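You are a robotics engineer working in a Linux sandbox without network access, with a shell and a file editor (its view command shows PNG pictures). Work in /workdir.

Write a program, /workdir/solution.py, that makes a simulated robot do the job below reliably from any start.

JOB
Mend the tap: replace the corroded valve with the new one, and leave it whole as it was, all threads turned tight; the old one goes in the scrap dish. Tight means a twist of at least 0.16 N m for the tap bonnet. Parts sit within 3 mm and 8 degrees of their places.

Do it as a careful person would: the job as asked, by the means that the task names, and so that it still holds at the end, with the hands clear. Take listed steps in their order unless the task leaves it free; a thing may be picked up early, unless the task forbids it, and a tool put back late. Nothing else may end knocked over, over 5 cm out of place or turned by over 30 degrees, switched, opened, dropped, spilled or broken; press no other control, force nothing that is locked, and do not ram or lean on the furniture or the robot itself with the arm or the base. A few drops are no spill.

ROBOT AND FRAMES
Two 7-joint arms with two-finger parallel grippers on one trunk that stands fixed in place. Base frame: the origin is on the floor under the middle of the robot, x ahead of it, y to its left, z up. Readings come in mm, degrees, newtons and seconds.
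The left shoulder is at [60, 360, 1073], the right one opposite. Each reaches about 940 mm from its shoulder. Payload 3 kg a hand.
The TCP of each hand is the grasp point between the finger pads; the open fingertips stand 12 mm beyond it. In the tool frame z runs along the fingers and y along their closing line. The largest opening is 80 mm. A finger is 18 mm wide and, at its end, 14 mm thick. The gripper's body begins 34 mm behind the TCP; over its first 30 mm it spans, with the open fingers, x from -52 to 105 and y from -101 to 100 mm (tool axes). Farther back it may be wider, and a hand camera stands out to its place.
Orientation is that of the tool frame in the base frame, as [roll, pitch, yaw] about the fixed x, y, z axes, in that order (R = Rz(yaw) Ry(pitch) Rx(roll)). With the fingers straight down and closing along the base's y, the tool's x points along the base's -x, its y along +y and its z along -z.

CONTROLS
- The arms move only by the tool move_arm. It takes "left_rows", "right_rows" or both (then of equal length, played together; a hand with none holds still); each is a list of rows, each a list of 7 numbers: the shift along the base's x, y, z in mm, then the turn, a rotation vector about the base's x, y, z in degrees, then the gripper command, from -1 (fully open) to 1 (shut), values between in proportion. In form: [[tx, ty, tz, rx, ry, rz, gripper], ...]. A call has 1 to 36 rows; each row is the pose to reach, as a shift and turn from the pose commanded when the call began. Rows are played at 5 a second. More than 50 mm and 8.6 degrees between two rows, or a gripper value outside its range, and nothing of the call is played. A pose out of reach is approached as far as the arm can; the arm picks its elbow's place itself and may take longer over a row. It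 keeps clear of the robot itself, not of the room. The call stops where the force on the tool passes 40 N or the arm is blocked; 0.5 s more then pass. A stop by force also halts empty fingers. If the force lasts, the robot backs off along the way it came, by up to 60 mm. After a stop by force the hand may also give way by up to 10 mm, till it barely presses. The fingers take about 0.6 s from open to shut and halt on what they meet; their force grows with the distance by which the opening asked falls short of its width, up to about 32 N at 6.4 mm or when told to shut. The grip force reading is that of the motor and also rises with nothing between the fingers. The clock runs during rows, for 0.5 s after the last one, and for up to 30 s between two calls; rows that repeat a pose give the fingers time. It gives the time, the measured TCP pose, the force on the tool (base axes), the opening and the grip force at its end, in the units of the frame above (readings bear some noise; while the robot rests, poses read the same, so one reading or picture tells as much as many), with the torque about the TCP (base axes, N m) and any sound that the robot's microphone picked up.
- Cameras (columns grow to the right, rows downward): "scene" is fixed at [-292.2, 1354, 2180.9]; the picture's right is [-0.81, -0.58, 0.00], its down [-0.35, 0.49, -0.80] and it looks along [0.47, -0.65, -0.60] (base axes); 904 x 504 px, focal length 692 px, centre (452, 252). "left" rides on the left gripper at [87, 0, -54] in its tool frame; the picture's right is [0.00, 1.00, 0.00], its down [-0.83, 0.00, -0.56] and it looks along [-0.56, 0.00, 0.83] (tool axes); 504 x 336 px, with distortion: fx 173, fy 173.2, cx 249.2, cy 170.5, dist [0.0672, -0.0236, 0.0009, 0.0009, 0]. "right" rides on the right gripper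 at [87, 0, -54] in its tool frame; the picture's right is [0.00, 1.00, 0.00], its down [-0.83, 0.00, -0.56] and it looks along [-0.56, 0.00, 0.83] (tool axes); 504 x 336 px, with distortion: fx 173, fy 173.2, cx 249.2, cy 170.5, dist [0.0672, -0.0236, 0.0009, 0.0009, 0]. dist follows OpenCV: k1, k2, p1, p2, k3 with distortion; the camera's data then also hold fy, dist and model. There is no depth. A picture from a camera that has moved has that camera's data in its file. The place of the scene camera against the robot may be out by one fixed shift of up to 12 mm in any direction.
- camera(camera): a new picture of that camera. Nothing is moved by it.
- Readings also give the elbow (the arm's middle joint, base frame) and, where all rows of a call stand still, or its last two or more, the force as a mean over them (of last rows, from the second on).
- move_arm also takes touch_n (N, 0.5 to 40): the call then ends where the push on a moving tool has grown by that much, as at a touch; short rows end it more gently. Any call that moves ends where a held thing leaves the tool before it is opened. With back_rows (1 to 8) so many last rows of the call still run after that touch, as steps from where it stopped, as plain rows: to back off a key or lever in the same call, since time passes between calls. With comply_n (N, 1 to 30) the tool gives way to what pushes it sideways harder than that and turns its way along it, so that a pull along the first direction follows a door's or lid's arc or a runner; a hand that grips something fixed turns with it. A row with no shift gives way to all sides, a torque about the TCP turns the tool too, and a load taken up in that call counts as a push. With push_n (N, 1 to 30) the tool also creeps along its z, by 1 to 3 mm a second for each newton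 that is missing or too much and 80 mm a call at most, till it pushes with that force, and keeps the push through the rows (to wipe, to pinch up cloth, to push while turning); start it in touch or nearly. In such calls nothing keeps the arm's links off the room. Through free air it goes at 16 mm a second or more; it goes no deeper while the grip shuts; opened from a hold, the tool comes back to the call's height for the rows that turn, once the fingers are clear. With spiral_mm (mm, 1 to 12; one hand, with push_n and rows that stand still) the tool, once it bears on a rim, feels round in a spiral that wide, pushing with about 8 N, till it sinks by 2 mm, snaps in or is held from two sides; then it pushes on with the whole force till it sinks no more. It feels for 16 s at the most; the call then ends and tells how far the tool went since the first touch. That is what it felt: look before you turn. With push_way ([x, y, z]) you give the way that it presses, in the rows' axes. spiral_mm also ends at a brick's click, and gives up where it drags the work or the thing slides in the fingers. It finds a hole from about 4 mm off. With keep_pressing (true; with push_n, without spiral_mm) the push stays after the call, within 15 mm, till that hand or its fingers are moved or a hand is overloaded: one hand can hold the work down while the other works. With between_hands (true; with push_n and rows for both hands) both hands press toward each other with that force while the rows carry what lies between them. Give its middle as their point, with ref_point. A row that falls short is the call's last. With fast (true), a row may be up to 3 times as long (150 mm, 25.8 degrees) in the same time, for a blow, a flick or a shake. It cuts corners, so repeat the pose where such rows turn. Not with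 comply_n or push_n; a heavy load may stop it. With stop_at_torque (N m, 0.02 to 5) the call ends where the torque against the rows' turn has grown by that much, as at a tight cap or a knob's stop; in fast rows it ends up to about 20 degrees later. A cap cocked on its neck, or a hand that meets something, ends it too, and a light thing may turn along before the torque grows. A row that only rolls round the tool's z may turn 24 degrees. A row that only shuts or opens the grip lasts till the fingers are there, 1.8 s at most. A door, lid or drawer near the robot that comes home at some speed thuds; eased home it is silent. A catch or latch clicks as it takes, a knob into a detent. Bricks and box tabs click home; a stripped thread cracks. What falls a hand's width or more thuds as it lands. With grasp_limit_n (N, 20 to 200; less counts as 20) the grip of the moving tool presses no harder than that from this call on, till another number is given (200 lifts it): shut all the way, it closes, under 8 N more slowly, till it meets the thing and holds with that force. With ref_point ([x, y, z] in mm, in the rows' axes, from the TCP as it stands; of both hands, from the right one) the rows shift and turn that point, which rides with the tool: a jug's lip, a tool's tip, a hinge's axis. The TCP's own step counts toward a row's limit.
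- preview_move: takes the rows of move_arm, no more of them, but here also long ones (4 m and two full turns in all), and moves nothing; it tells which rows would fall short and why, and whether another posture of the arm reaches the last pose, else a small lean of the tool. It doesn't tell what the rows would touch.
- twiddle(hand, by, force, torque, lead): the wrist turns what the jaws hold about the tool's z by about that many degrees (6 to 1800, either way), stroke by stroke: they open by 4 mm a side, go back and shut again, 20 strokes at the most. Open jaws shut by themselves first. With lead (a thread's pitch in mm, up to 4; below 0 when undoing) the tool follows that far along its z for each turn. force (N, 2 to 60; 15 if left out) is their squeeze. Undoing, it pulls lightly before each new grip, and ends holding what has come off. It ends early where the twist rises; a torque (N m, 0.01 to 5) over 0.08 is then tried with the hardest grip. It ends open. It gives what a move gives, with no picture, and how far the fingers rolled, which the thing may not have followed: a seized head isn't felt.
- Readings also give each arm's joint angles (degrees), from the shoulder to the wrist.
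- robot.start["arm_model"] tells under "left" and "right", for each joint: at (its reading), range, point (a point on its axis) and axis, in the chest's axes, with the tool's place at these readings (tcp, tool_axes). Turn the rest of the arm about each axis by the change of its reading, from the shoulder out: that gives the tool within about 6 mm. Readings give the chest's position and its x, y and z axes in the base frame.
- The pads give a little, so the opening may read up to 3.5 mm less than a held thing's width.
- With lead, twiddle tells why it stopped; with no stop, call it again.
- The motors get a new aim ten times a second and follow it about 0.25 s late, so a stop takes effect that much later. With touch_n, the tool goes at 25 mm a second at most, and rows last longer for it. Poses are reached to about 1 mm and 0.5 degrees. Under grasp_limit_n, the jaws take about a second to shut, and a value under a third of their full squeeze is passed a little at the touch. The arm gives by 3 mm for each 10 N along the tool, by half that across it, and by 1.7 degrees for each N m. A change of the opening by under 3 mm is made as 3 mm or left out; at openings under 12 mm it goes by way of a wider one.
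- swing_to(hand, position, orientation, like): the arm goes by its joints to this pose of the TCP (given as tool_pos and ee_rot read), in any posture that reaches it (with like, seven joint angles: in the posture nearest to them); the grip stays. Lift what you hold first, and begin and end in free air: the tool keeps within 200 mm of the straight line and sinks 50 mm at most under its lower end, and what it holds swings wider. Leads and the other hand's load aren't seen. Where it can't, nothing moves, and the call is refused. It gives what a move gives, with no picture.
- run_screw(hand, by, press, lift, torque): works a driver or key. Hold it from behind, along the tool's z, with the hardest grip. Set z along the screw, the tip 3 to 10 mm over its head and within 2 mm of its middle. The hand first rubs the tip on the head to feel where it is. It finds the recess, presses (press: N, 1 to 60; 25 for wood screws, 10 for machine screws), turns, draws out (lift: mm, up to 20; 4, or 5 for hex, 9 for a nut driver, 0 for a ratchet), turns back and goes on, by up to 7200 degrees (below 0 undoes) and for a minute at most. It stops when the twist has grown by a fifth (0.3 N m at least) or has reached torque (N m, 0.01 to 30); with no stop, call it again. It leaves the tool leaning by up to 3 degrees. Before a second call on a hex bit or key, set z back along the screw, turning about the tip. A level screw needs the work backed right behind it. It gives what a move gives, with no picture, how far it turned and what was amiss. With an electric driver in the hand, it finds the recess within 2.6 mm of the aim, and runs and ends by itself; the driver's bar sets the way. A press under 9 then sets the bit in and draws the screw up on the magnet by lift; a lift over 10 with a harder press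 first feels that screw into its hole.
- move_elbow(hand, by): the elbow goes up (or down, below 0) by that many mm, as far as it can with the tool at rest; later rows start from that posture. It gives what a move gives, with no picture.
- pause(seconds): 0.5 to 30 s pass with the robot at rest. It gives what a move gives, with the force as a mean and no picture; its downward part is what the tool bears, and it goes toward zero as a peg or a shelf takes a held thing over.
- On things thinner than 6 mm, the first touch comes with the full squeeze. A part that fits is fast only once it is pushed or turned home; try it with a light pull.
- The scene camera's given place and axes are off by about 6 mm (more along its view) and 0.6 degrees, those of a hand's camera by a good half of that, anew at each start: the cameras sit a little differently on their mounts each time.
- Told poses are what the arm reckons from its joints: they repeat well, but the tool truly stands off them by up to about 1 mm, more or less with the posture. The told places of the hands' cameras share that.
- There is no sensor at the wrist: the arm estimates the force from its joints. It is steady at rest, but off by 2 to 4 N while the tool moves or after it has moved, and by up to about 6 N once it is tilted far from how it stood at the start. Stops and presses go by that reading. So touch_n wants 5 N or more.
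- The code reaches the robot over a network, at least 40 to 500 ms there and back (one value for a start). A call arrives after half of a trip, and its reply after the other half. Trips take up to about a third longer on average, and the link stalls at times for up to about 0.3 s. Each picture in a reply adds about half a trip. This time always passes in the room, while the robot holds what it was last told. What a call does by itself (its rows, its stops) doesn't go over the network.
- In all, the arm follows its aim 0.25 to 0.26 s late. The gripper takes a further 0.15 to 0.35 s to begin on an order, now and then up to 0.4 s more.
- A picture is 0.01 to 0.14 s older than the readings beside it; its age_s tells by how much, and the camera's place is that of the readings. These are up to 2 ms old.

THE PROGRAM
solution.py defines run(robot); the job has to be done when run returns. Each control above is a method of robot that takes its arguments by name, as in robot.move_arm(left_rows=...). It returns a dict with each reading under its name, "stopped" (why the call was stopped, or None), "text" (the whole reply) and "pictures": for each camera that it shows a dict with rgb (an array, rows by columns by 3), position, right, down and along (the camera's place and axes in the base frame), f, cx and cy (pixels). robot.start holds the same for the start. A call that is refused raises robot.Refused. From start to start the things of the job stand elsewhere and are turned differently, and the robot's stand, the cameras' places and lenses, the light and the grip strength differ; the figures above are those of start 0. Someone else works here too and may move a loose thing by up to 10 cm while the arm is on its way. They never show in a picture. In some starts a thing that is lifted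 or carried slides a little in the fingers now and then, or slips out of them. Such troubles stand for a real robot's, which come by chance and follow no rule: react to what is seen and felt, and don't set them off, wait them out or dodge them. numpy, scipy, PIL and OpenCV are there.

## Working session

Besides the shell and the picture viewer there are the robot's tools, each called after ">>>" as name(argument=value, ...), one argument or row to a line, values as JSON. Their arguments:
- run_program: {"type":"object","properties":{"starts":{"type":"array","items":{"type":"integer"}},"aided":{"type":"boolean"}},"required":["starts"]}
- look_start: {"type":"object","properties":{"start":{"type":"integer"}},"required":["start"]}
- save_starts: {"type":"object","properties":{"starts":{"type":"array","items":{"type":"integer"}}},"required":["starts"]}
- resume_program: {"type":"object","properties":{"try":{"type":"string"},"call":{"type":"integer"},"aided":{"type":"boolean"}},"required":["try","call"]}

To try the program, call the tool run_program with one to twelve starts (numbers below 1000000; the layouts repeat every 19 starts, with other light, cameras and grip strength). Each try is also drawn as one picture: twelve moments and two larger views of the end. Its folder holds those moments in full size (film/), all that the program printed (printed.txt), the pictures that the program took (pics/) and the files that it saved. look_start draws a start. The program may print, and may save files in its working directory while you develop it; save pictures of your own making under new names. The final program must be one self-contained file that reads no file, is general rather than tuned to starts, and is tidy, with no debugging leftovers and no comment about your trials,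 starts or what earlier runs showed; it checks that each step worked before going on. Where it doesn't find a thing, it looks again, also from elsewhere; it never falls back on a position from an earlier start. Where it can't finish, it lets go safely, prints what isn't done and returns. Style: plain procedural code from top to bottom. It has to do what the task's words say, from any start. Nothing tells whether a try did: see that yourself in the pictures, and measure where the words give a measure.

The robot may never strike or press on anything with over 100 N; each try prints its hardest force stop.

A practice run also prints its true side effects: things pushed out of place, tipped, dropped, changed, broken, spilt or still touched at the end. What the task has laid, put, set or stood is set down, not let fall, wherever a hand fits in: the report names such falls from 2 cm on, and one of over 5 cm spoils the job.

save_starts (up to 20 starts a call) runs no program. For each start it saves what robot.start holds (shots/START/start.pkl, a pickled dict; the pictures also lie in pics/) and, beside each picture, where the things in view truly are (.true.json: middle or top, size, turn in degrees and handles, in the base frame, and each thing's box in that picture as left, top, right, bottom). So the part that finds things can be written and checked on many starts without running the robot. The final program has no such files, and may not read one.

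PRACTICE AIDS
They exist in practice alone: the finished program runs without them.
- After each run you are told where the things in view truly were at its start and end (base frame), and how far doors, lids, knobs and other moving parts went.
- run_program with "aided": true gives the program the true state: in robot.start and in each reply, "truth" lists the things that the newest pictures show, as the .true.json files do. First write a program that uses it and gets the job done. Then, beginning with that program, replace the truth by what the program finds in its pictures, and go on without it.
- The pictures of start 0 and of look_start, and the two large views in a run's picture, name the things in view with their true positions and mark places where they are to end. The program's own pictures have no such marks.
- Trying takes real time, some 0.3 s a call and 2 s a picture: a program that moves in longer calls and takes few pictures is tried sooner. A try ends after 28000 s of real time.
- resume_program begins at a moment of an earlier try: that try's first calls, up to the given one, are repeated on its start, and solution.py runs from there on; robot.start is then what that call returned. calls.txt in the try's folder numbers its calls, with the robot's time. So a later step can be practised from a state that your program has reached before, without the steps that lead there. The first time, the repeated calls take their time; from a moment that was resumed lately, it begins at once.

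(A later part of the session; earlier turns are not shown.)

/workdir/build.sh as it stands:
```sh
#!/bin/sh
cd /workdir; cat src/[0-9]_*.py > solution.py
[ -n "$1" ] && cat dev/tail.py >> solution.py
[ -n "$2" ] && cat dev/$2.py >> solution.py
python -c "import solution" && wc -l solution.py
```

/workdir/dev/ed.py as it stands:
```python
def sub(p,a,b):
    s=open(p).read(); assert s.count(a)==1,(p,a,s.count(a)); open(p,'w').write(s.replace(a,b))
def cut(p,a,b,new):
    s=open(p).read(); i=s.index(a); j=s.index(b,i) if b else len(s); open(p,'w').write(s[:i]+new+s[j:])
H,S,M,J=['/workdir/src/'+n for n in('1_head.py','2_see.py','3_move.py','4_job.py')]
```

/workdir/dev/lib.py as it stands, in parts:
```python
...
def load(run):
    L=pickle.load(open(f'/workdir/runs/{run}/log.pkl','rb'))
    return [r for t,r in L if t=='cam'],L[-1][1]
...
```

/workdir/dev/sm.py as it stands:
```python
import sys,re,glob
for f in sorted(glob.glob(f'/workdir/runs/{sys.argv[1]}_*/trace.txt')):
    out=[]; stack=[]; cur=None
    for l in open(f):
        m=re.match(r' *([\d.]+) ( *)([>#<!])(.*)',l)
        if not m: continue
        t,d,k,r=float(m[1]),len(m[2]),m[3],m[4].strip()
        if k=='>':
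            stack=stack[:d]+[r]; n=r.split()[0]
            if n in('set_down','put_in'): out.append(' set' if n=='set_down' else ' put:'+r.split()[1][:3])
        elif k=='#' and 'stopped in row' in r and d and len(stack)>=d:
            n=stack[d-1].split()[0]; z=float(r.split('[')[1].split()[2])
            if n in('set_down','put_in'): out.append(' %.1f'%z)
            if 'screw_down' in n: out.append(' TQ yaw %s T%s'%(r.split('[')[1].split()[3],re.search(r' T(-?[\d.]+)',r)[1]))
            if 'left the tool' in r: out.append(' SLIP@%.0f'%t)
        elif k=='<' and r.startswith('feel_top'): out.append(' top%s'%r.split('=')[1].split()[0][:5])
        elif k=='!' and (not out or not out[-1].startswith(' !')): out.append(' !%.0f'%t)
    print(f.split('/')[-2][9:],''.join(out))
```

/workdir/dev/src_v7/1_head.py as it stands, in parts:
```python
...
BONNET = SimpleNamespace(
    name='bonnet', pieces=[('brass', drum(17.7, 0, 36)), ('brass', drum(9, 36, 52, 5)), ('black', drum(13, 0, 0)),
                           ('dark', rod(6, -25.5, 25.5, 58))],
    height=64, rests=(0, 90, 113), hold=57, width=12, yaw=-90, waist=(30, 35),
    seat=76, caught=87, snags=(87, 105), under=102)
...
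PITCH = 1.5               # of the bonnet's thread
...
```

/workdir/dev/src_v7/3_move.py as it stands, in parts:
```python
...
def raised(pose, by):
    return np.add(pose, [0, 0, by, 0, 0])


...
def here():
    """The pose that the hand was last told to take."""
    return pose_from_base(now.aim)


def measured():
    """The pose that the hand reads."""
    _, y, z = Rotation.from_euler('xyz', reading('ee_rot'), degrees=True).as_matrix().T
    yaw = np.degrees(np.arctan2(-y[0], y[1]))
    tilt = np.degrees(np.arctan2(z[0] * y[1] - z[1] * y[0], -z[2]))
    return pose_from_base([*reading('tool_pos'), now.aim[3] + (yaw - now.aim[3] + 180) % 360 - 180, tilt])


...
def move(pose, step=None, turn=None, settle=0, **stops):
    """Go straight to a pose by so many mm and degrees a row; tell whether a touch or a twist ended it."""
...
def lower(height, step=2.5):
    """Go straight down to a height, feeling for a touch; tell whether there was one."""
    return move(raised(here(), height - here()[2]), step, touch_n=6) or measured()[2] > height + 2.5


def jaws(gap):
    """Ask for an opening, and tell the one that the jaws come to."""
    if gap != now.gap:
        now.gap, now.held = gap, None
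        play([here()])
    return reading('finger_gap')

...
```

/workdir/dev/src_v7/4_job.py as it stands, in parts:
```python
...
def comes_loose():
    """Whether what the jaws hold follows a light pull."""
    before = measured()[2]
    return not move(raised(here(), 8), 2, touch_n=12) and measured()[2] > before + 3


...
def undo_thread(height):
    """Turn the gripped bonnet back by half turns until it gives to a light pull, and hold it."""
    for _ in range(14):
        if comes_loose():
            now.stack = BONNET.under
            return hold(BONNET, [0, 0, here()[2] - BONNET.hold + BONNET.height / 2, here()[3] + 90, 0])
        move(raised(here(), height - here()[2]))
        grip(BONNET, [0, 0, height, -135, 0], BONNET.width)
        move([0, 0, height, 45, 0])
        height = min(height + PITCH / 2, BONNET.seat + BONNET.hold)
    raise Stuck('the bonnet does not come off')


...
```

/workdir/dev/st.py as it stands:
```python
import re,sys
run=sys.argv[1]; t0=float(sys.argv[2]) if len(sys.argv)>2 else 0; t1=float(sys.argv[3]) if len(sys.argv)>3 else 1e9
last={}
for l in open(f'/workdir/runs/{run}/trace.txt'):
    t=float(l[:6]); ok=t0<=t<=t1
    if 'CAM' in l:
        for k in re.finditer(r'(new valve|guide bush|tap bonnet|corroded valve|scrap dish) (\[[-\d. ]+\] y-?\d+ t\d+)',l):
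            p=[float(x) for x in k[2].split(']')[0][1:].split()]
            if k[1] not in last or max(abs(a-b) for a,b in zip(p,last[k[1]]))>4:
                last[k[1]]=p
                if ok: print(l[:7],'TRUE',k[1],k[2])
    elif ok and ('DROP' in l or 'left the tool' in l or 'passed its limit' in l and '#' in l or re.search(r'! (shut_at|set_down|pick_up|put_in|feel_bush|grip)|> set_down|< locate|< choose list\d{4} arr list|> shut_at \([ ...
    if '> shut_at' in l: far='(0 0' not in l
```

```bash
cd /workdir; for r in 033 035 037 041 044; do python dev/sm.py $r | cut -c1-230; done | sed 's/TQ yaw [-0-9.]* T[-0-9.]*//g' 
```

```text
200  set 58.5 top90.00 set 21.3 top102.2 set 41.4 set 32.3 put:new 93.7 top102.0 top19.00 put:gui 92.2 top90.20 put:bon 134.2 top140.2   top134.0
201  set 58.2 top89.70 set 20.5 top101.7 set 41.1 put:new 93.4 top101.9 top18.70 put:gui 92.4 top89.90 put:bon 134.2 top140.0    top134.0
202  set 57.9 top90.30 set 21.5 top102.1 set 40.6 set 33.0 put:new 93.8 top102.2 top18.90 put:gui 92.4 top90.00 put:bon 134.1 top140.1    top134.3
203  set 58.1 top90.30 set 21.4 top102.1 set 42.5 set 32.9 put:new 93.7 top102.1 top19.00 put:gui 92.7 top90.30 put:bon 138.9 138.9 140.6 138.9 139.1 139.2 141.2 top140.5    to
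204  set 58.1 top89.90 set 20.8 top101.8 set 41.1 put:new 93.5 top101.8 top19.00 put:gui 92.3 top89.60 put:bon 134.1 top139.9    top134.0
205  set 57.9 top90.00 set 20.7 top101.7 set 41.5 put:new 94.2 top102.2 top18.80 put:gui 92.7 top90.00 SLIP@402 !402 set 35.4 put:bon 134.2 top139.9     t
206  set 58.5 top89.90 set 20.9 top101.6 set 40.8 set 33.1 put:new 93.7 top101.8 !382 set 18.3 top19.00 put:gui 100.6 99.8 99.6 92.8 top89.90 put:bon 134.5 top139.8    top134.0
207  set 58.4 top89.80 set 21.2 top101.9 set 40.9 set 39.9 put:new 93.9 top101.9 top18.80 put:gui 92.2 top90.00 put:bon 134.6 top139.9    top133.9
208  set 58.2 top90.00 set 21.1 top102.1 set 41.3 put:new 92.7 top102.1 top19.20 put:gui 92.5 top90.00 put:bon 134.3 top140.2    top134.2
209  set 57.7 top90.20 set 20.9 top102.0 set 41.0 set 32.9 put:new 94.1 top102.0 top18.90 put:gui 92.5 top89.80 put:bon 133.7 top140.0    top134.2
210  set 57.9 top89.70 set 21.5 top101.8 set 41.4 put:new 94.2 top101.8 top19.10 put:gui 92.1 top89.80 put:bon 133.7 top140.0    top133.8
211  set 58.0 top90.00 set 21.7 top102.0 set 41.3 put:new 93.6 top101.8 top18.90 put:gui 99.6 99.6 92.7 top89.90 put:bon 134.0 top140.0     top133.9
212  set 58.1 top89.70 set 20.7 top102.1 set 41.6 set 40.1 !365
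213  set 73.1 top89.80 set 21.4 top101.9 set 41.1 set 33.0 SLIP@363 !363 set 43.4 put:new 94.1 top101.9 top18.90 put:gui 92.4 top89.80 put:bon 133.5 top140.0    
214  set 58.2 top90.00 set 20.9 top101.9 set 41.4 put:new 93.0 top101.9 top18.60 put:gui 92.2 top89.90 put:bon 134.6 top139.9    top134.0
215  set 57.6 top89.80 set 76.4 SLIP@208 !208 set 51.6 SLIP@264 !264 set 18.4 top101.6 set 40.6 put:new 94.3 top101.7 top18.60 set 17.9 top21.80 set 18.2 top18.70 put:gui 93.0 top89.60 put:bon 133.7 top139.8  TQ
216  set 58.2 top90.20 set 21.3 top102.0 set 41.4 put:new 93.8 top102.2 top18.90 put:gui 92.6 top90.10 put:bon 134.7 top139.9    top134.0
217  set 58.0 top89.70 set 20.9 top101.9 set 41.2 put:new 112.4 93.5 top102.0 top18.70 put:gui 99.7 99.4 99.6 99.6 92.5 top90.00 put:bon 134.1 top139.9    top133.9
218  set 58.1 top89.90 set 21.5 top102.0 set 41.5 put:new 93.9 top102.0 top18.80 put:gui 92.5 top89.90 put:bon 134.3 top139.9    top133.8
219  set 58.2 top89.90 set 20.9 top101.9 set 130.6 SLIP@218 !218 top101.9 set 40.6 set 32.6 put:new 127.8 100.7 96.7 !366
220  set 58.4 top89.80 set 20.9 top102.0 set 40.4 put:new 94.1 top101.8 top18.70 put:gui 92.3 top89.80 put:bon 134.7 top140.0    top134.0
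221  set 58.2 top90.10 set 21.2 top101.9 set 41.3 set 32.7 put:new 93.7 top102.0 top19.20 put:gui 98.9 99.0 92.0 top90.10 put:bon 134.5 top140.0    top134.2
212  set 57.9 top89.80 set 21.1 top101.7 set 40.6 set 40.0 put:new 93.3 top101.9 top18.80 put:gui 92.0 top89.90 put:bon 140.1 140.5 142.5 141.9 142.5 140.4 140.6 top139.8   
219  set 58.0 top90.10 set 20.8 top102.0 set 40.8 set 32.8 put:new 112.8 93.9 top101.8 top18.90 put:gui 92.7 top89.80 put:bon 134.8 top139.8    top133.9
222  set 57.9 top90.00 set 21.1 top102.2 set 41.3 set 32.9 put:new 94.0 top102.0 top18.90 put:gui 92.3 top90.00 put:bon 134.1 top140.1    top134.2
223  set 58.2 top89.90 set 20.8 top102.2 set 111.6 SLIP@206 !206 set 16.9 put:new 112.5 94.1 top101.9 top18.90 put:gui 92.8 top90.00 put:bon 134.3 top140.0    top133.9
224  set 58.5 top90.20 set 21.5 top102.2 set 130.2 SLIP@245 !245 set 38.6 put:new 94.1 top102.2 top18.90 put:gui 93.0 top89.90 put:bon 134.8 top140.2    top134.2
225  set 58.2 top90.00 set 20.8 top101.9 set 41.1 set 32.5 put:new 94.1 top101.9 !335 set 18.2 top18.90 put:gui 92.3 top90.00 put:bon 133.8 top140.1    top134.1
226  set 57.8 top89.70 set 20.8 top101.7 set 40.4 set 40.1 put:new 93.9 top101.7 top18.70 put:gui 92.2 top89.70 put:bon 133.7 top139.9    top133.9
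227  set 58.0 top90.10 set 21.2 top101.9 set 42.3 put:new 93.1 top102.0 top19.00 put:gui 92.4 top89.90 put:bon 134.7 top140.4    top134.0
228  set 58.3 top90.00 set 21.6 top102.0 set 130.2 SLIP@231 !231 top103.3 set 42.4 set 32.8 put:new 93.6 top101.9 top19.20 put:gui 92.0 top89.80 put:bon 134.0 top140.1    top13
229  set 57.7 top89.70 set 21.1 top101.6 set 41.8 put:new 93.4 top101.8 top18.70 put:gui 92.4 top89.70 put:bon 134.0 top139.8    top133.9
230  set 57.9 top89.60 set 21.0 top101.8 set 40.7 put:new 93.6 top101.7 top18.50 put:gui 99.7 99.7 100.0 99.7 92.9 top89.80 !368 set 56.6 put:bon 134.0 top139.8    top133.8
231  set 57.2 top92.00 set 24.2 top113.0 set 52.2 set 63.5 SLIP@252 !252 set 40.4 put:new 93.7 top101.9 top18.60 put:gui 92.3 top89.60 put:bon 134.0 top139.8    top134.0
232  set 57.9 top89.70 set 21.3 top101.7 set 41.0 set 32.8 put:new 94.0 top101.6 top18.90 put:gui 92.2 top89.60 put:bon 134.0 top139.6     top133.8
233  set 58.1 top89.70 set 20.9 top102.0 set 41.2 put:new 93.9 top102.1 top19.10 put:gui 91.6 top89.90 put:bon 134.3 top140.0     top133.9
234  set 58.5 top90.40 set 21.6 top102.4 set 41.4 put:new 94.0 top102.4 top18.90 put:gui 92.7 top90.50 put:bon 134.7 top140.5     top134.6
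235  set 58.6 top90.30 set 21.1 top102.2 set 42.2 put:new 93.9 top102.1 top19.20 put:gui 92.8 top90.10 put:bon 134.9 top140.1     top134.2
236  set 58.4 top90.00 set 20.7 top101.9 set 41.2 put:new 94.1 top102.0 top18.70 put:gui 92.6 top89.70 put:bon 134.5 top140.2     top134.0
237  set 58.1 top89.90 set 20.7 top101.9 set 41.2 put:new 93.8 top101.7 top18.90 put:gui 92.1 top89.90 put:bon 135.1 top139.9    top134.0
238  set 57.6 top90.00 set 20.9 top101.8 set 41.0 set 32.3 put:new 94.2 top101.8 top19.00 put:gui 99.1 92.2 top89.90 put:bon 134.7 top139.9     
239  set 58.0 top90.00 set 21.0 top102.0 set 41.4 put:new 93.7 top101.9 top19.10 put:gui 92.3 top89.90 !364 put:bon 134.5 top140.2     top134.0
240  set 58.2 top89.60 set 20.8 top101.7 set 40.9 set 33.0 put:new 94.1 top101.9 top18.90 put:gui 92.2 top89.70 put:bon 134.4 top139.8     top133.9
241  set 58.4 top89.90 set 21.2 top101.7 set 40.9 set 32.6 put:new 94.0 top101.7 top19.00 put:gui 92.2 top90.10 put:bon 134.5 top140.0     top133.9
242  set 58.4 top89.90 set 21.2 top101.8 set 40.9 SLIP@274 !274 set 36.4 put:new 94.4 top101.7 top18.70 put:gui 92.7 top89.60 put:bon 139.8 140.3 142.3 140.3 140.8 140.6 142.5 top139.8   TQ yaw
243  set 57.9 top89.90 set 21.4 top102.1 set 41.3 put:new 93.9 top101.8 top18.80 put:gui 99.4 92.4 top89.70 put:bon 134.9 top139.9     top134.2
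244  set 58.3 top89.90 set 21.0 top101.9 set 40.7 set 33.5 put:new 93.4 top101.9 top18.70 put:gui 92.6 top89.80 put:bon 134.4 top139.7    top134.0
245  set 58.2 top90.00 set 21.5 top102.0 set 129.4 SLIP@223 !223 top101.8 set 41.0 set 40.0 put:new 93.6 top101.9 top18.80 put:gui 92.4 top89.80 SLIP@448 !448 set 25.7 set 40.5 put:bon 134.6 top139.9  TQ yaw -91.
246  set 58.1 top90.00 set 20.9 top101.8 set 41.2 put:new 93.0 top101.9 top19.00 put:gui 92.4 top90.00 put:bon 133.8 top140.0    top134.1
247  set 58.1 top89.80 set 20.6 top101.6 set 97.0 SLIP@225 !225 set 24.4 set 33.4 put:new 93.6 top101.7 top18.70 put:gui 92.5 top89.60 put:bon 134.7 top139.8    top133.9
248  set 58.0 top90.10 set 21.1 top102.0 set 41.7 put:new 93.9 top102.0 top18.90 put:gui 92.4 top89.90 put:bon 134.2 top140.0    top134.1
249  set 58.4 top89.90 set 21.1 top102.0 set !215 top105.9 set 44.9 SLIP@300 !300 set 37.4 put:new 113.3 94.3 top101.8 top19.00 put:gui 92.1 top89.80 SLIP@485 !485 set 36.1 put:bon 134.1 top139.8  
250  set 58.4 top89.90 set 21.2 top102.0 set 40.9 set 40.3 SLIP@331 !331 set 18.8 set 35.9 put:new 112.7 113.8 93.6 top102.1 top18.90 put:gui 92.6 top90.00 put:bon 134.1 top139.9   TQ yaw -94.6 
251  set 57.8 top90.00 set 21.1 top102.1 set 41.0 set 37.9 put:new 94.2 top101.9 top18.80 put:gui 92.6 top90.00 !388 put:bon 133.8 top139.9    top134.1
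252  set 57.6 top89.60 !163 top89.60 set 21.0 top101.9 set 40.8 put:new 124.4 !275 set 35.7 put:new 93.2 top101.7 top18.70 put:gui 99.6 92.3 top97.80 put:gui 99.9 100.0 100.0 100.0 100.1 100.0 99.9 top89.80 put:bon 133.5 top139.9 
253  set 58.3 top90.20 set 21.8 top102.3 set 41.2 put:new 93.6 top102.3 top19.00 put:gui 92.6 top90.20 put:bon 134.5 top140.3     top134.5
254  set 58.8 top90.60 set 21.8 top102.5 set 41.2 put:new 93.9 top102.7 set 18.4 top19.40 put:gui 92.7 top90.70 put:bon 134.9 top140.9    top134.7
255  set 58.1 top90.00 set 21.4 top101.9 set 40.8 put:new 93.6 top101.7 !311 top19.10 put:gui 92.0 top89.90 put:bon 133.8 top139.9    top133.9
```

```bash
cd /workdir; cat > dev/ft.py <<'E'
import pickle,glob,sys,numpy as np
# force change along z over free descents: the reading before and after touch calls
for f in sorted(glob.glob('/workdir/runs/044_start25[0-3]/log.pkl')):
    L=pickle.load(open(f,'rb'))
    F=np.array([r['left_wrist_force'] for n,r in L if n=='move_arm'])
    print(f.split('/')[-2],len(F),F.std(0).round(2),np.diff(F,axis=0).std(0).round(2))
E
python dev/ft.py
```

```text
044_start250 388 [0.8  0.78 1.36] [0.86 0.83 1.48]
044_start251 330 [1.12 0.71 0.98] [1.07 0.83 1.03]
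044_start252 371 [1.12 1.07 1.41] [1.32 1.33 1.75]
044_start253 306 [1.11 0.75 1.3 ] [1.15 0.78 1.47]
```

```bash
cd /workdir; grep -n "changed" -B2 runs/037_start231/trace.txt | grep -v "^--" | cut -c1-150 | sed -n 28,70p; echo; grep -n "set_down" -A9 runs/035_start213/trace.txt | head -12 | cut -c1-170
```

```text
162- 140.9     #91 [-70.2 -284.5 172.6 -89.9 0.3] e[-0.2 0.5 0.6] g12.0 F[-0.2 0.6 -0.1] T0.04  
163- 142.3     #92 [-70.7 -284.4 91.9 -89.7 0.1] e[-0.7 0.6 -0.1] g12.0 F[-0.5 1.3 -1.2] T0.02  
164: 146.1     #93 [-69.3 -285.3 57.2 -89.7 0.1] e g12.0 F[-0.5 0.4 1.1] T0.00 stopped in row 16 (left hand): the force on the tool changed stopped in
174- 152.2      #97 [-0.2 0.2 129.7 0.1 0.2] e[-0.2 0.2 0.7] g69.9 F[-0.3 -0.1 2.2] T0.10  
175- 153.8      #98 [-0.0 -0.2 129.4 0.0 -0.2] e[-0.0 -0.2 0.4] g13.8 F[0.8 -0.4 -1.6] T0.16  
176: 156.9      #99 [0.6 0.1 104.0 0.0 -0.2] e g13.8 F[-0.3 0.2 0.6] T-0.09 stopped in row 13 (left hand): the force on the tool changed stopped in ro
194- 168.6     #109 [-60.4 -0.4 138.8 0.0 -0.2] e[-0.4 -0.4 0.3] g22.5 F[-1.0 0.6 1.1] T-0.38  
195- 170.5     #110 [-120.5 -134.9 57.0 0.1 -0.1] e[-0.5 0.1 0.5] g22.8 F[-1.9 1.1 -0.5] T-0.10  
196: 174.1     #111 [-120.0 -135.6 24.2 0.0 -0.2] e g22.8 F[0.3 1.5 1.0] T0.04 stopped in row 15 (left hand): the force on the tool changed stopped in
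225- 189.0      #125 [-0.2 0.3 141.6 0.2 0.1] e[-0.2 0.3 0.6] g79.8 F[3.2 -0.2 1.8] T0.13  
226- 190.6      #126 [-0.2 0.3 141.6 0.2 0.1] e[-0.2 0.3 0.6] g0.0 F[3.4 -0.1 1.6] T0.12  
227: 192.9      #127 [-0.4 -0.0 125.0 0.2 0.1] e g0.0 F[1.6 1.6 -1.3] T0.15 stopped in row 8 (left hand): the force on the tool changed  stopped in ro
243- 203.8    #136 [29.9 -271.2 130.9 -14.8 0.0] e[-0.4 0.0 -0.1] g7.5 F[1.2 1.6 -0.3] T0.05  
244- 205.0    #137 [30.7 -271.6 76.4 -14.7 -0.0] e[0.4 -0.4 0.4] g7.5 F[-0.4 0.7 -1.0] T-0.01  
245: 207.9    #138 [30.4 -271.5 52.2 -14.7 -0.0] e g7.5 F[-0.5 -0.9 0.2] T0.07 stopped in row 11 (left hand): the force on the tool changed stopped in
385- 293.1      #212 [57.3 -30.3 65.6 -15.1 0.0] e[-0.7 0.6 -0.3] g7.8 F[0.4 0.7 0.0] T-0.05  
386- 294.8      #213 [30.0 -135.5 75.2 -0.2 0.1] e[-0.0 -0.5 0.2] g7.8 F[-0.2 1.8 1.5] T0.10  
387: 298.7      #214 [30.1 -134.8 40.4 -0.2 0.1] e g7.8 F[-0.5 1.3 0.1] T0.09 stopped in row 17 (left hand): the force on the tool changed stopped in 
430- 325.7    #239 [-0.2 -0.0 133.2 0.2 -0.2] e[-0.2 -0.0 0.2] g8.1 F[-0.3 -0.4 0.4] T-0.10  
431- 326.9    #240 [-0.2 0.1 133.1 0.2 -0.2] e[-0.2 0.1 0.1] g8.1 F[-0.1 -0.2 0.4] T-0.10  
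432: 331.7    #241 [-0.0 -0.1 93.7 0.2 -0.2] e g8.1 F[-1.6 1.1 1.4] T0.13 stopped in row 21 (left hand): the force on the tool changed stopped in row 
438- 334.5     #244 [0.4 0.2 141.0 0.2 -0.2] e[0.4 0.2 -0.0] g30.0 F[-0.3 1.6 1.9] T-0.12  
439- 335.6     #245 [0.3 0.2 141.0 -0.3 -0.2] e[0.3 0.2 -0.0] g0.0 F[-0.1 1.4 0.5] T-0.10  
440: 338.9     #246 [0.7 0.3 113.9 -0.3 -0.2] e g0.0 F[0.1 0.7 1.3] T0.14 stopped in row 13 (left hand): the force on the tool changed stopped in row 
470- 352.7      #260 [-154.6 -180.4 44.8 -90.1 -0.3] e[-0.0 0.5 -0.2] g80.1 F[-0.1 0.5 0.9] T0.01  
471- 354.2      #261 [-154.7 -180.6 44.7 -90.1 -0.2] e[-0.1 0.3 -0.3] g0.0 F[-0.4 -0.4 1.6] T0.01  
472: 356.4      #262 [-154.7 -180.6 30.6 -90.1 -0.2] e g0.0 F[1.1 0.2 1.2] T0.00 stopped in row 8 (left hand): the force on the tool changed  stopped 
500- 378.1    #278 [0.3 0.4 142.8 0.2 -0.1] e[0.3 0.4 0.3] g22.8 F[0.9 1.5 0.2] T-0.14  
501- 379.3    #279 [0.3 0.4 142.6 0.1 -0.1] e[0.3 0.4 0.1] g22.8 F[0.8 1.3 0.1] T-0.15  
502: 385.5    #280 [-0.0 0.1 92.3 0.1 -0.1] e g22.8 F[1.3 0.6 0.2] T0.20 stopped in row 28 (left hand): the force on the tool changed stopped in row 2
508- 388.2     #283 [-0.4 0.3 128.9 0.1 -0.1] e[-0.4 0.3 -0.1] g45.0 F[1.0 1.0 0.4] T-0.09  
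509- 389.4     #284 [-0.1 -0.1 128.9 0.1 -0.1] e[-0.1 -0.1 -0.1] g13.8 F[0.3 -0.1 -0.7] T0.00  
510: 392.7     #285 [0.1 -0.4 101.6 0.2 -0.1] e g13.8 F[-0.1 1.9 4.3] T0.13 stopped in row 14 (left hand): the force on the tool changed stopped in ro
556- 422.6    #309 [-0.6 -0.0 177.9 -90.3 -0.1] e[-0.6 -0.0 -0.1] g12.0 F[0.3 1.4 -2.3] T-0.13  
557- 423.8    #310 [-0.6 -0.0 177.9 -90.3 -0.1] e[-0.6 -0.0 -0.1] g12.0 F[0.2 1.5 -2.5] T-0.12  
558: 429.1    #311 [-0.3 0.1 134.0 -90.3 -0.1] e g11.7 F[-1.1 -1.1 0.6] T0.22 stopped in row 24 (left hand): the force on the tool changed stopped in 
565- 433.8     #315 [0.7 0.1 169.2 0.1 0.1] e[0.7 0.1 0.2] g69.9 F[-0.1 1.0 0.0] T0.09  
566- 435.4     #316 [0.6 0.0 169.0 -0.1 0.1] e[0.6 -0.0 -0.0] g0.0 F[1.3 0.0 0.8] T0.09  
567: 437.8     #317 [0.4 0.3 151.8 -0.1 0.0] e g0.0 F[-0.7 -0.9 2.5] T0.24 stopped in row 9 (left hand): the force on the tool changed  stopped in row
664- 568.6    #386 [-0.3 -0.3 157.1 -0.6 -0.0] e[-0.3 -0.3 0.1] g69.9 F[-0.4 -0.6 -0.9] T0.14  
665- 570.0    #387 [-0.2 -0.2 157.1 -0.6 0.1] e[-0.2 -0.2 0.1] g0.0 F[-0.2 -0.6 -0.9] T0.13  
666: 571.8    #388 [0.2 -0.3 146.0 -0.6 -0.0] e g0.0 F[-0.6 -0.2 -0.8] T0.18 stopped in row 6 (left hand): the force on the tool changed  stopped in r

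161: 168.9    > set_down [-70.0 290.0 57.0 -90.0 0.0]
162- 172.2     #91 [0.2 0.1 172.2 44.9 0.0] e[0.2 -0.1 0.2] g12.4 F[-0.6 2.6 -1.4] T-0.04  
163- 176.7     #92 [-70.3 289.9 172.2 -89.9 0.0] e[-0.3 0.2 0.2] g11.7 F[-0.1 0.1 -1.3] T-0.05  
164- 178.4     #93 [-70.1 290.3 92.0 -89.8 -0.0] e[0.2 0.3 -0.0] g11.7 F[0.8 0.5 0.1] T-0.04  
165- 181.2     #94 [-69.8 290.4 73.1 -89.8 -0.0] e g11.6 F[0.0 0.8 0.5] T0.11 stopped in row 10 (left hand): the force on the tool changed stopped in row 10 (left hand): 
166- 181.2     > let_go bonnet
167- 183.2      #95 [-69.8 290.4 73.0 -89.8 -0.0] e[0.4 0.2 -0.1] g69.9 F[-0.2 0.7 0.6] T0.12  
168- 184.5      #96 [-70.0 289.8 103.7 -89.8 -0.0] e[-0.1 -0.1 0.6] g69.9 F[-0.4 1.4 0.4] T-0.06  
169- 184.5 > attempt clear_away guide bush
170- 184.5  > clear_away guide bush
--
192: 204.2    > set_down [-95.0 140.0 21.5 0.0 0.0]
```

```bash
cd /workdir; cp -r src dev/src_v7b; cd dev; python - <<'E'
from ed import *
sub(M,'''    """Go straight down to a height, feeling for a touch; tell whether there was one."""
    return move(raised(here(), height - here()[2]), step, touch_n=6) or measured()[2] > height + 2.5
''','''    """Go straight down to a height, feeling for a touch; tell whether there was one.

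    The force reading is noisy, so a touch counts only if the next push gets no farther."""
    touch = np.inf
    while move(raised(here(), height - here()[2]), step, touch_n=6):
        if measured()[2] > touch - 1.5:
            return True
        touch = measured()[2]
    return measured()[2] > height + 2.5
''')
sub(J,'''    for _ in range(14):
        if comes_loose():
''','''    free = BONNET.seat + BONNET.hold
    for _ in range(14):
        if height > free - PITCH and comes_loose():
''')
sub(J,'''        height = min(height + PITCH / 2, BONNET.seat + BONNET.hold)
''','''        height = min(height + PITCH / 2, free)
''')
E
cd ..; ./build.sh dev
```

```text
1243 solution.py
```

>>> run_program(
  starts=[256,257,258,259,260,261,262,263,264,265,266,267],
)

```text
start 256: the program ran to its end; ended at 534 s after 340 calls; force stops 0; side effects: none; picture: runs/045_start256/film.png
truly, at the start (base frame, mm): new valve middle [600.0, 52.0, 762.0], turned -92.0 degrees; tap bonnet middle [730.0, 140.0, 842.0], turned -90.0 degrees; scrap top [658.0, -116.0, 744.0], turned 177.0 degrees; scrap dish middle [658.0, -116.0, 751.0], turned 177.0 degrees; tap leaflet middle [880.0, -36.0, 873.0], turned -90.0 degrees
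truly, at the end (base frame, mm): tap bonnet middle [730.0, 140.0, 842.0], turned -91.0 degrees; corroded valve middle [658.0, -117.0, 766.0], turned -150.0 degrees; scrap top [658.0, -116.0, 744.0], turned 177.0 degrees; tap leaflet middle [880.0, -36.0, 873.0], turned -90.0 degrees; scrap dish middle [658.0, -116.0, 751.0], turned 177.0 degrees; siphon leaflet middle [921.0, 490.0, 873.0], turned 90.0 degrees; square iron post middle [1120.0, 65.0, 813.0], turned 90.0 degrees
The tap is mended.

start 257: the program ran to its end; ended at 594 s after 398 calls; force stops 0; side effects: none; picture: runs/045_start257/film.png
truly, at the start (base frame, mm): new valve middle [733.0, 13.0, 762.0], turned 146.0 degrees; tap bonnet middle [680.0, 190.0, 842.0], turned -90.0 degrees; scrap top [710.0, -80.0, 744.0], turned -90.0 degrees; scrap dish middle [710.0, -80.0, 751.0], turned -90.0 degrees
truly, at the end (base frame, mm): new valve middle [680.0, 190.0, 820.0], turned 145.0 degrees; guide bush middle [680.0, 190.0, 820.0], turned -126.0 degrees; tap bonnet middle [680.0, 190.0, 842.0], turned -91.0 degrees; corroded valve middle [710.0, -80.0, 766.0], turned -105.0 degrees; scrap top [710.0, -80.0, 744.0], turned -90.0 degrees; tap leaflet middle [886.0, 58.0, 873.0], turned -93.0 degrees; scrap dish middle [710.0, -80.0, 751.0], turned -90.0 degrees; siphon leaflet middle [871.0, 540.0, 873.0], turned 90.0 degrees
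Mishap: the guide bush slipped out of the fingers.
The tap is mended.

start 258: the program ran to its end; ended at 533 s after 340 calls; force stops 0; side effects: none; picture: runs/045_start258/film.png
truly, at the start (base frame, mm): new valve middle [661.0, -2.0, 762.0], turned 179.0 degrees; tap bonnet middle [730.0, 140.0, 842.0], turned -90.0 degrees; scrap top [760.0, -130.0, 744.0], turned -90.0 degrees; scrap dish middle [760.0, -130.0, 751.0], turned -90.0 degrees
truly, at the end (base frame, mm): new valve middle [730.0, 140.0, 820.0], turned 178.0 degrees; guide bush middle [730.0, 140.0, 820.0], turned -90.0 degrees; tap bonnet middle [730.0, 140.0, 842.0], turned -91.0 degrees; corroded valve middle [765.0, -132.0, 766.0], turned -105.0 degrees; scrap top [761.0, -131.0, 744.0], turned -90.0 degrees; tap leaflet middle [932.0, 42.0, 873.0], turned -89.0 degrees; scrap dish middle [761.0, -131.0, 751.0], turned -90.0 degrees; siphon leaflet middle [921.0, 490.0, 873.0], turned 90.0 degrees
The tap is mended.

start 259: the program ran to its end; ended at 625 s after 391 calls; force stops 0; side effects: none; picture: runs/045_start259/film.png
truly, at the start (base frame, mm): new valve middle [636.0, -163.0, 762.0], turned -104.0 degrees; tap bonnet middle [630.0, 90.0, 842.0], turned -90.0 degrees; scrap top [508.0, 5.0, 744.0], turned 125.0 degrees; tap leaflet middle [815.0, -51.0, 873.0], turned -100.0 degrees; scrap dish middle [508.0, 5.0, 751.0], turned 125.0 degrees
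truly, at the end (base frame, mm): new valve middle [630.0, 90.0, 820.0], turned -89.0 degrees; guide bush middle [630.0, 90.0, 820.0], turned -67.0 degrees; tap bonnet middle [630.0, 90.0, 842.0], turned -91.0 degrees; corroded valve middle [507.0, 5.0, 766.0], turned -90.0 degrees; scrap top [508.0, 5.0, 744.0], turned 125.0 degrees; tap leaflet middle [815.0, -51.0, 873.0], turned -100.0 degrees; scrap dish middle [508.0, 5.0, 751.0], turned 125.0 degrees; siphon leaflet middle [821.0, 440.0, 873.0], turned 90.0 degrees; square iron post middle [1020.0, 15.0, 813.0], turned 90.0 degrees
The tap is mended.

start 260: the program ran to its end; ended at 597 s after 365 calls; force stops 0; side effects: none; picture: runs/045_start260/film.png
truly, at the start (base frame, mm): new valve middle [784.0, 18.0, 762.0], turned -134.0 degrees; tap bonnet middle [730.0, 140.0, 842.0], turned -90.0 degrees; scrap top [760.0, -130.0, 744.0], turned -90.0 degrees; scrap dish middle [760.0, -130.0, 751.0], turned -90.0 degrees
truly, at the end (base frame, mm): new valve middle [730.0, 140.0, 820.0], turned -119.0 degrees; guide bush middle [730.0, 140.0, 820.0], turned -90.0 degrees; tap bonnet middle [730.0, 140.0, 842.0], turned -92.0 degrees; corroded valve middle [764.0, -131.0, 766.0], turned -105.0 degrees; scrap top [761.0, -131.0, 744.0], turned -90.0 degrees; tap leaflet middle [932.0, 25.0, 873.0], turned -91.0 degrees; scrap dish middle [761.0, -131.0, 751.0], turned -90.0 degrees; siphon leaflet middle [921.0, 490.0, 873.0], turned 90.0 degrees; square iron post middle [1120.0, 65.0, 813.0], turned 90.0 degrees
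The tap is mended.

start 261: the program ran to its end; ended at 521 s after 340 calls; force stops 0; side effects: none; picture: runs/045_start261/film.png
truly, at the start (base frame, mm): new valve middle [537.0, -85.0, 762.0], turned 64.0 degrees; tap bonnet middle [680.0, 90.0, 842.0], turned -90.0 degrees; scrap top [686.0, -96.0, 744.0], turned 148.0 degrees; scrap dish middle [686.0, -96.0, 751.0], turned 148.0 degrees; tap leaflet middle [881.0, -48.0, 873.0], turned -89.0 degrees
truly, at the end (base frame, mm): new valve middle [680.0, 89.0, 820.0], turned 64.0 degrees; guide bush middle [681.0, 89.0, 820.0], turned -90.0 degrees; tap bonnet middle [680.0, 90.0, 842.0], turned -91.0 degrees; corroded valve middle [686.0, -95.0, 766.0], turned -60.0 degrees; scrap top [687.0, -97.0, 744.0], turned 148.0 degrees; tap leaflet middle [881.0, -48.0, 873.0], turned -89.0 degrees; scrap dish middle [687.0, -97.0, 751.0], turned 148.0 degrees; siphon leaflet middle [871.0, 440.0, 873.0], turned 90.0 degrees
The tap is mended.

start 262: the program ran to its end; ended at 606 s after 411 calls; force stops 0; side effects: none; picture: runs/045_start262/film.png
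truly, at the start (base frame, mm): new valve middle [607.0, -42.0, 762.0], turned 121.0 degrees; tap bonnet middle [680.0, 240.0, 842.0], turned -90.0 degrees; scrap top [710.0, -30.0, 744.0], turned -90.0 degrees
truly, at the end (base frame, mm): guide bush middle [680.0, 240.0, 820.0], turned -106.0 degrees; tap bonnet middle [680.0, 240.0, 842.0], turned -91.0 degrees; corroded valve middle [711.0, -30.0, 766.0], turned -105.0 degrees; scrap top [711.0, -30.0, 744.0], turned -90.0 degrees; tap leaflet middle [898.0, 92.0, 873.0], turned -91.0 degrees; scrap dish middle [711.0, -30.0, 751.0], turned -90.0 degrees; siphon leaflet middle [871.0, 590.0, 873.0], turned 90.0 degrees
Mishap: the guide bush slipped out of the fingers.
The tap is mended.

start 263: the program ran to its end; ended at 715 s after 501 calls; force stops 1, the hardest at 40 N; side effects: none; picture: runs/045_start263/film.png
truly, at the start (base frame, mm): new valve middle [644.0, 26.0, 762.0], turned 169.0 degrees; tap bonnet middle [730.0, 90.0, 842.0], turned -90.0 degrees; scrap top [600.0, -75.0, 744.0], turned 96.0 degrees; scrap dish middle [600.0, -75.0, 751.0], turned 96.0 degrees; siphon leaflet middle [921.0, 440.0, 873.0], turned 90.0 degrees
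truly, at the end (base frame, mm): guide bush middle [730.0, 90.0, 820.0], turned -126.0 degrees; tap bonnet middle [730.0, 90.0, 842.0], turned -91.0 degrees; corroded valve middle [600.0, -76.0, 766.0], turned -105.0 degrees; scrap top [600.0, -75.0, 744.0], turned 96.0 degrees; tap leaflet middle [911.0, -92.0, 873.0], turned -91.0 degrees; scrap dish middle [600.0, -75.0, 751.0], turned 96.0 degrees; siphon leaflet middle [921.0, 440.0, 873.0], turned 90.0 degrees
Mishap: the guide bush slipped out of the fingers.
Mishap: the new valve slipped out of the fingers.
Mishap: the fingers met something on their way down.
Mishap: the hand did not get to its aim (stopped in row 1 (left hand): the force on the tool passed its limit at 40 N (the readings are from after the stop); the commanded pose is now the measured one).
The tap is mended.

start 264: the program ran to its end; ended at 662 s after 366 calls; force stops 0; side effects: none; picture: runs/045_start264/film.png
truly, at the start (base frame, mm): new valve middle [802.0, 59.0, 762.0], turned 56.0 degrees; tap bonnet middle [730.0, 140.0, 842.0], turned -90.0 degrees; scrap top [664.0, -22.0, 744.0], turned 58.0 degrees; scrap dish middle [664.0, -22.0, 751.0], turned 58.0 degrees
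truly, at the end (base frame, mm): new valve middle [731.0, 140.0, 820.0], turned 55.0 degrees; guide bush middle [730.0, 140.0, 820.0], turned -90.0 degrees; tap bonnet middle [730.0, 140.0, 842.0], turned -91.0 degrees; corroded valve middle [662.0, -22.0, 766.0], turned -105.0 degrees; scrap top [664.0, -22.0, 744.0], turned 58.0 degrees; tap leaflet middle [939.0, 12.0, 873.0], turned -91.0 degrees; scrap dish middle [664.0, -22.0, 751.0], turned 58.0 degrees; siphon leaflet middle [921.0, 490.0, 873.0], turned 90.0 degrees
The tap is mended.

start 265: the program ran to its end; ended at 610 s after 340 calls; force stops 0; side effects: none; picture: runs/045_start265/film.png
truly, at the start (base frame, mm): new valve middle [569.0, -143.0, 762.0], turned 129.0 degrees; tap bonnet middle [680.0, 90.0, 842.0], turned -90.0 degrees; scrap top [710.0, -180.0, 744.0], turned -90.0 degrees; scrap dish middle [710.0, -180.0, 751.0], turned -90.0 degrees
truly, at the end (base frame, mm): new valve middle [680.0, 90.0, 820.0], turned 131.0 degrees; guide bush middle [680.0, 89.0, 820.0], turned -90.0 degrees; tap bonnet middle [680.0, 90.0, 842.0], turned -91.0 degrees; corroded valve middle [713.0, -181.0, 766.0], turned -105.0 degrees; scrap top [711.0, -181.0, 744.0], turned -90.0 degrees; tap leaflet middle [875.0, -79.0, 873.0], turned -90.0 degrees; scrap dish middle [711.0, -181.0, 751.0], turned -90.0 degrees; siphon leaflet middle [871.0, 440.0, 873.0], turned 90.0 degrees
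The tap is mended.

start 266: the program ran to its end; ended at 679 s after 365 calls; force stops 0; side effects: none; picture: runs/045_start266/film.png
truly, at the start (base frame, mm): new valve middle [651.0, 87.0, 762.0], turned -177.0 degrees; tap bonnet middle [730.0, 140.0, 842.0], turned -90.0 degrees; scrap top [684.0, -100.0, 744.0], turned -83.0 degrees; scrap dish middle [684.0, -100.0, 751.0], turned -83.0 degrees
truly, at the end (base frame, mm): new valve middle [730.0, 139.0, 820.0], turned -177.0 degrees; guide bush middle [731.0, 139.0, 820.0], turned -89.0 degrees; tap bonnet middle [730.0, 140.0, 842.0], turned -91.0 degrees; corroded valve middle [684.0, -102.0, 766.0], turned -105.0 degrees; scrap top [685.0, -101.0, 744.0], turned -83.0 degrees; tap leaflet middle [872.0, 36.0, 873.0], turned -91.0 degrees; scrap dish middle [685.0, -101.0, 751.0], turned -83.0 degrees; siphon leaflet middle [921.0, 490.0, 873.0], turned 90.0 degrees; square iron post middle [1120.0, 65.0, 813.0], turned 90.0 degrees
The tap is mended.

start 267: the program ran to its end; ended at 665 s after 371 calls; force stops 0; side effects: none; picture: runs/045_start267/film.png
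truly, at the start (base frame, mm): new valve middle [590.0, -20.0, 762.0], turned 103.0 degrees; tap bonnet middle [730.0, 140.0, 842.0], turned -90.0 degrees; scrap top [753.0, -70.0, 744.0], turned -88.0 degrees; scrap dish middle [753.0, -70.0, 751.0], turned -88.0 degrees
truly, at the end (base frame, mm): new valve middle [730.0, 140.0, 820.0], turned 105.0 degrees; guide bush middle [730.0, 140.0, 820.0], turned -90.0 degrees; tap bonnet middle [730.0, 140.0, 842.0], turned -91.0 degrees; corroded valve middle [756.0, -72.0, 766.0], turned -105.0 degrees; scrap top [754.0, -71.0, 744.0], turned -87.0 degrees; tap leaflet middle [939.0, -1.0, 873.0], turned -87.0 degrees; scrap dish middle [754.0, -71.0, 751.0], turned -87.0 degrees; siphon leaflet middle [921.0, 490.0, 873.0], turned 90.0 degrees
Mishap: the new valve slipped out of the fingers.
The tap is mended.
```

```bash
cd /workdir; python dev/sm.py 045 | sed 's/TQ yaw [-0-9.]* T[-0-9.]*//g' | cut -c1-420; python dev/st.py 045_start263
```

```text
256  set 58.2 58.2 top90.00 set 21.5 21.5 top101.8 set 41.1 41.1 put:new 93.9 93.8 top101.7 top19.00 put:gui 99.4 92.2 92.2 top89.80 put:bon 134.6 134.6 top140.0    top134.0
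257  set 58.4 58.4 top90.10 set 111.3 SLIP@166 !166 set 17.5 17.5 top101.9 set 41.6 41.6 set 32.2 32.2 put:new 93.8 93.8 top101.9 top19.20 put:gui 92.3 92.1 top90.10 put:bon 135.3 135.3 top140.2    top134.1
258  set 58.4 58.4 top90.00 set 21.3 21.3 top102.0 set 41.0 41.0 put:new 93.7 93.7 top101.9 top19.00 put:gui 99.5 92.4 92.4 top89.90 put:bon 134.7 134.7 top140.1    top134.1
259  set 58.2 58.2 top90.00 set 21.1 21.1 top102.0 set 41.6 41.6 set 32.6 32.6 put:new 94.0 94.0 top101.9 set 19.2 19.2 top18.80 put:gui 92.0 92.0 top90.00 put:bon 134.6 134.6 top139.9    top134.0
260  set 57.7 57.7 top89.80 set 21.0 21.0 top101.8 set 40.9 40.9 set 32.7 32.7 put:new 93.8 93.7 top101.6 top18.90 put:gui 92.2 92.2 top89.70 put:bon 135.1 135.1 top139.8   top133.6
261  set 58.1 58.1 top89.90 set 21.4 21.4 top101.7 set 41.1 41.1 put:new 92.6 92.6 top101.9 top18.90 put:gui 92.7 92.7 top89.80 put:bon 134.4 134.4 top139.8    top133.9
262  set 57.6 57.6 top89.80 set 21.4 21.4 top102.0 set 41.0 41.0 put:new 93.8 93.8 top101.7 top18.70 SLIP@309 !309 set 17.3 17.3 top18.70 put:gui 92.8 92.8 top89.90 put:bon 133.8 133.8 top139.9     top133.8
263  set 58.0 58.0 top89.70 set 56.4 SLIP@165 !165 set 18.9 18.9 top102.0 set 41.1 41.1 set 32.7 32.7 SLIP@325 !325 set 14.5 14.4 set 36.0 36.0 put:new 94.1 94.1 top101.8 top19.00 put:gui 92.6 92.6 top89.80 !530 put:bon 134.4 134.4 top139.8    top134.0
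264  set 57.9 57.9 top90.10 set 21.2 21.2 top102.1 set 41.5 41.5 set 39.1 39.1 put:new 94.3 94.3 top102.2 top18.80 put:gui 92.6 92.6 top90.10 put:bon 134.3 134.3 top140.3    top134.0
265  set 58.1 58.1 top90.10 set 21.4 21.4 top102.1 set 41.2 41.1 put:new 93.5 93.5 top102.2 top19.00 put:gui 92.7 92.7 top90.30 put:bon 134.1 134.1 top140.1    top134.1
266  set 63.9 63.8 top89.90 set 21.5 21.5 top101.8 set 41.2 41.2 set 32.8 32.8 put:new 93.5 93.5 top102.1 top18.90 put:gui 92.1 92.1 top89.90 put:bon 134.5 134.5 top140.1    top133.9
267  set 57.9 57.9 top89.80 set 21.1 21.0 top101.8 set 41.5 41.5 SLIP@304 !304 put:new 94.2 94.2 top101.7 top18.70 put:gui 92.5 92.5 top89.60 put:bon 134.5 134.5 top139.8    top133.7
 125.2 > set_down [-45.0 315.0 57.0 -90.0 0.0]
 158.2 > set_down [-70.0 165.0 21.5 0.0 0.0]
 164.9 #106 [-70.3 165.7 56.4 0.1 0.2] e g0.0 F[0.1 -0.5 -0.7] T0.03 stopped in row 8 (left hand): the held thing left t
 164.9 ! set_down Mishap('the guide bush slipped out of the fingers')
 191.8 < locate = [-70.6 167.2 9.5 0.0 0.0] (2.1s)
 191.8 > shut_at (-70.60 167.25 18.50 -15 0.00) 46.00
 201.8 < shut_at = 23.30 (0.0s)
 203.1 > set_down [-70.0 165.0 18.5 0.0 0.0]
 223.6 < locate = [-130.1 -164.9 11.0 96.5 0.0] (1.2s)
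 240.0 > set_down (-130.15 -164.92 41.00 -15.00 0.00)
 259.9 < locate = [-130.1 -164.7 11.0 95.9 0.0] (1.4s)
 268.4 < locate = [-131.2 -164.8 26.0 0.0 0.0] (1.3s)
 277.2 < locate = [-85.9 -63.3 22.0 0.0 0.0] (1.3s)
 277.2 > shut_at (-85.87 -63.28 33.00 45 0.00) 30.00
 288.7 < shut_at = 8.70 (0.0s)
 290.1 > set_down [-145.0 15.0 33.0 0.0 0.0]
 309.8 < locate = [-145.4 15.5 22.0 0.0 0.0] (1.2s)
 309.8 > shut_at (-145.38 15.46 36 -90.00 0) 30
 318.6 < shut_at = 8.70 (0.0s)
 318.6 > shut_at (-145.38 15.46 36 0.00 0) 30
 322.7 < shut_at = 8.70 (0.0s)
 325.0 #236 [-62.9 0.5 126.0 0.2 0.1] e g0.0 F[-0.4 -0.2 -0.5] T-0.08 stopped in row 5 (left hand): the held thing left 
 351.6 < locate = [-76.2 -34.8 7.0 296.5 97.0] (2.1s)
 351.6 > shut_at (-77.12 -35.29 14.38 26.49 10.00) 66.00
 362.6 < shut_at = 43.70 (0.0s)
 364.0 > set_down [-154.3 16.0 14.4 -90.0 10.0]
 387.6 < locate = [-154.1 12.6 7.0 177.7 97.0] (1.0s)
 387.6 > shut_at (-168.18 13.22 15.95 -2.33 32.25) 30.00
 397.5 < shut_at = 8.10 (0.0s)
 398.9 > set_down [-145.0 49.3 36.0 90.0 -61.2]
 422.3 < locate = [-146.0 40.9 22.0 0.0 0.0] (1.0s)
 422.3 > shut_at (-146.02 40.91 36 -90.00 0) 30
 431.6 < shut_at = 8.70 (0.0s)
 431.6 > shut_at (-146.02 40.91 36 0.00 0) 30
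 435.6 < shut_at = 8.70 (0.0s)
 466.9 < locate = [-70.5 166.4 9.5 0.0 0.0] (1.1s)
 482.6 < shut_at = 22.90 (0.0s)
 482.6 > shut_at (-70.49 166.38 21.50 -90.00 0) 46
 486.1 < shut_at = 22.90 (0.0s)
 486.1 > shut_at (-70.49 166.38 21.50 0.00 0) 46
 490.8 < shut_at = 22.90 (0.0s)
 522.8 < locate = [-44.7 315.1 32.0 -1.7 0.0] (1.1s)
 522.8 > shut_at (-44.70 315.13 57 -1.71 0) 70
 530.2 ! shut_at Mishap('the fingers met something on their way down')
 530.2 ! grip Mishap('the fingers met something on their way down')
 531.2 #393 [-44.6 314.8 76.0 -1.6 0.0] e g79.9 F[-1.2 -0.9 -0.5] T0.12 stopped in row 1 (left hand): the force on the t
 539.2 < locate = [-49.5 369.0 32.0 179.8 0.0] (1.0s)
 539.2 > shut_at (-49.46 368.96 57 -0.16 0) 70
 548.8 < shut_at = 52.30 (0.0s)
 548.8 > shut_at (-49.46 368.96 57 -90.16 0) 70
 553.3 < shut_at = 12.40 (0.0s)
```

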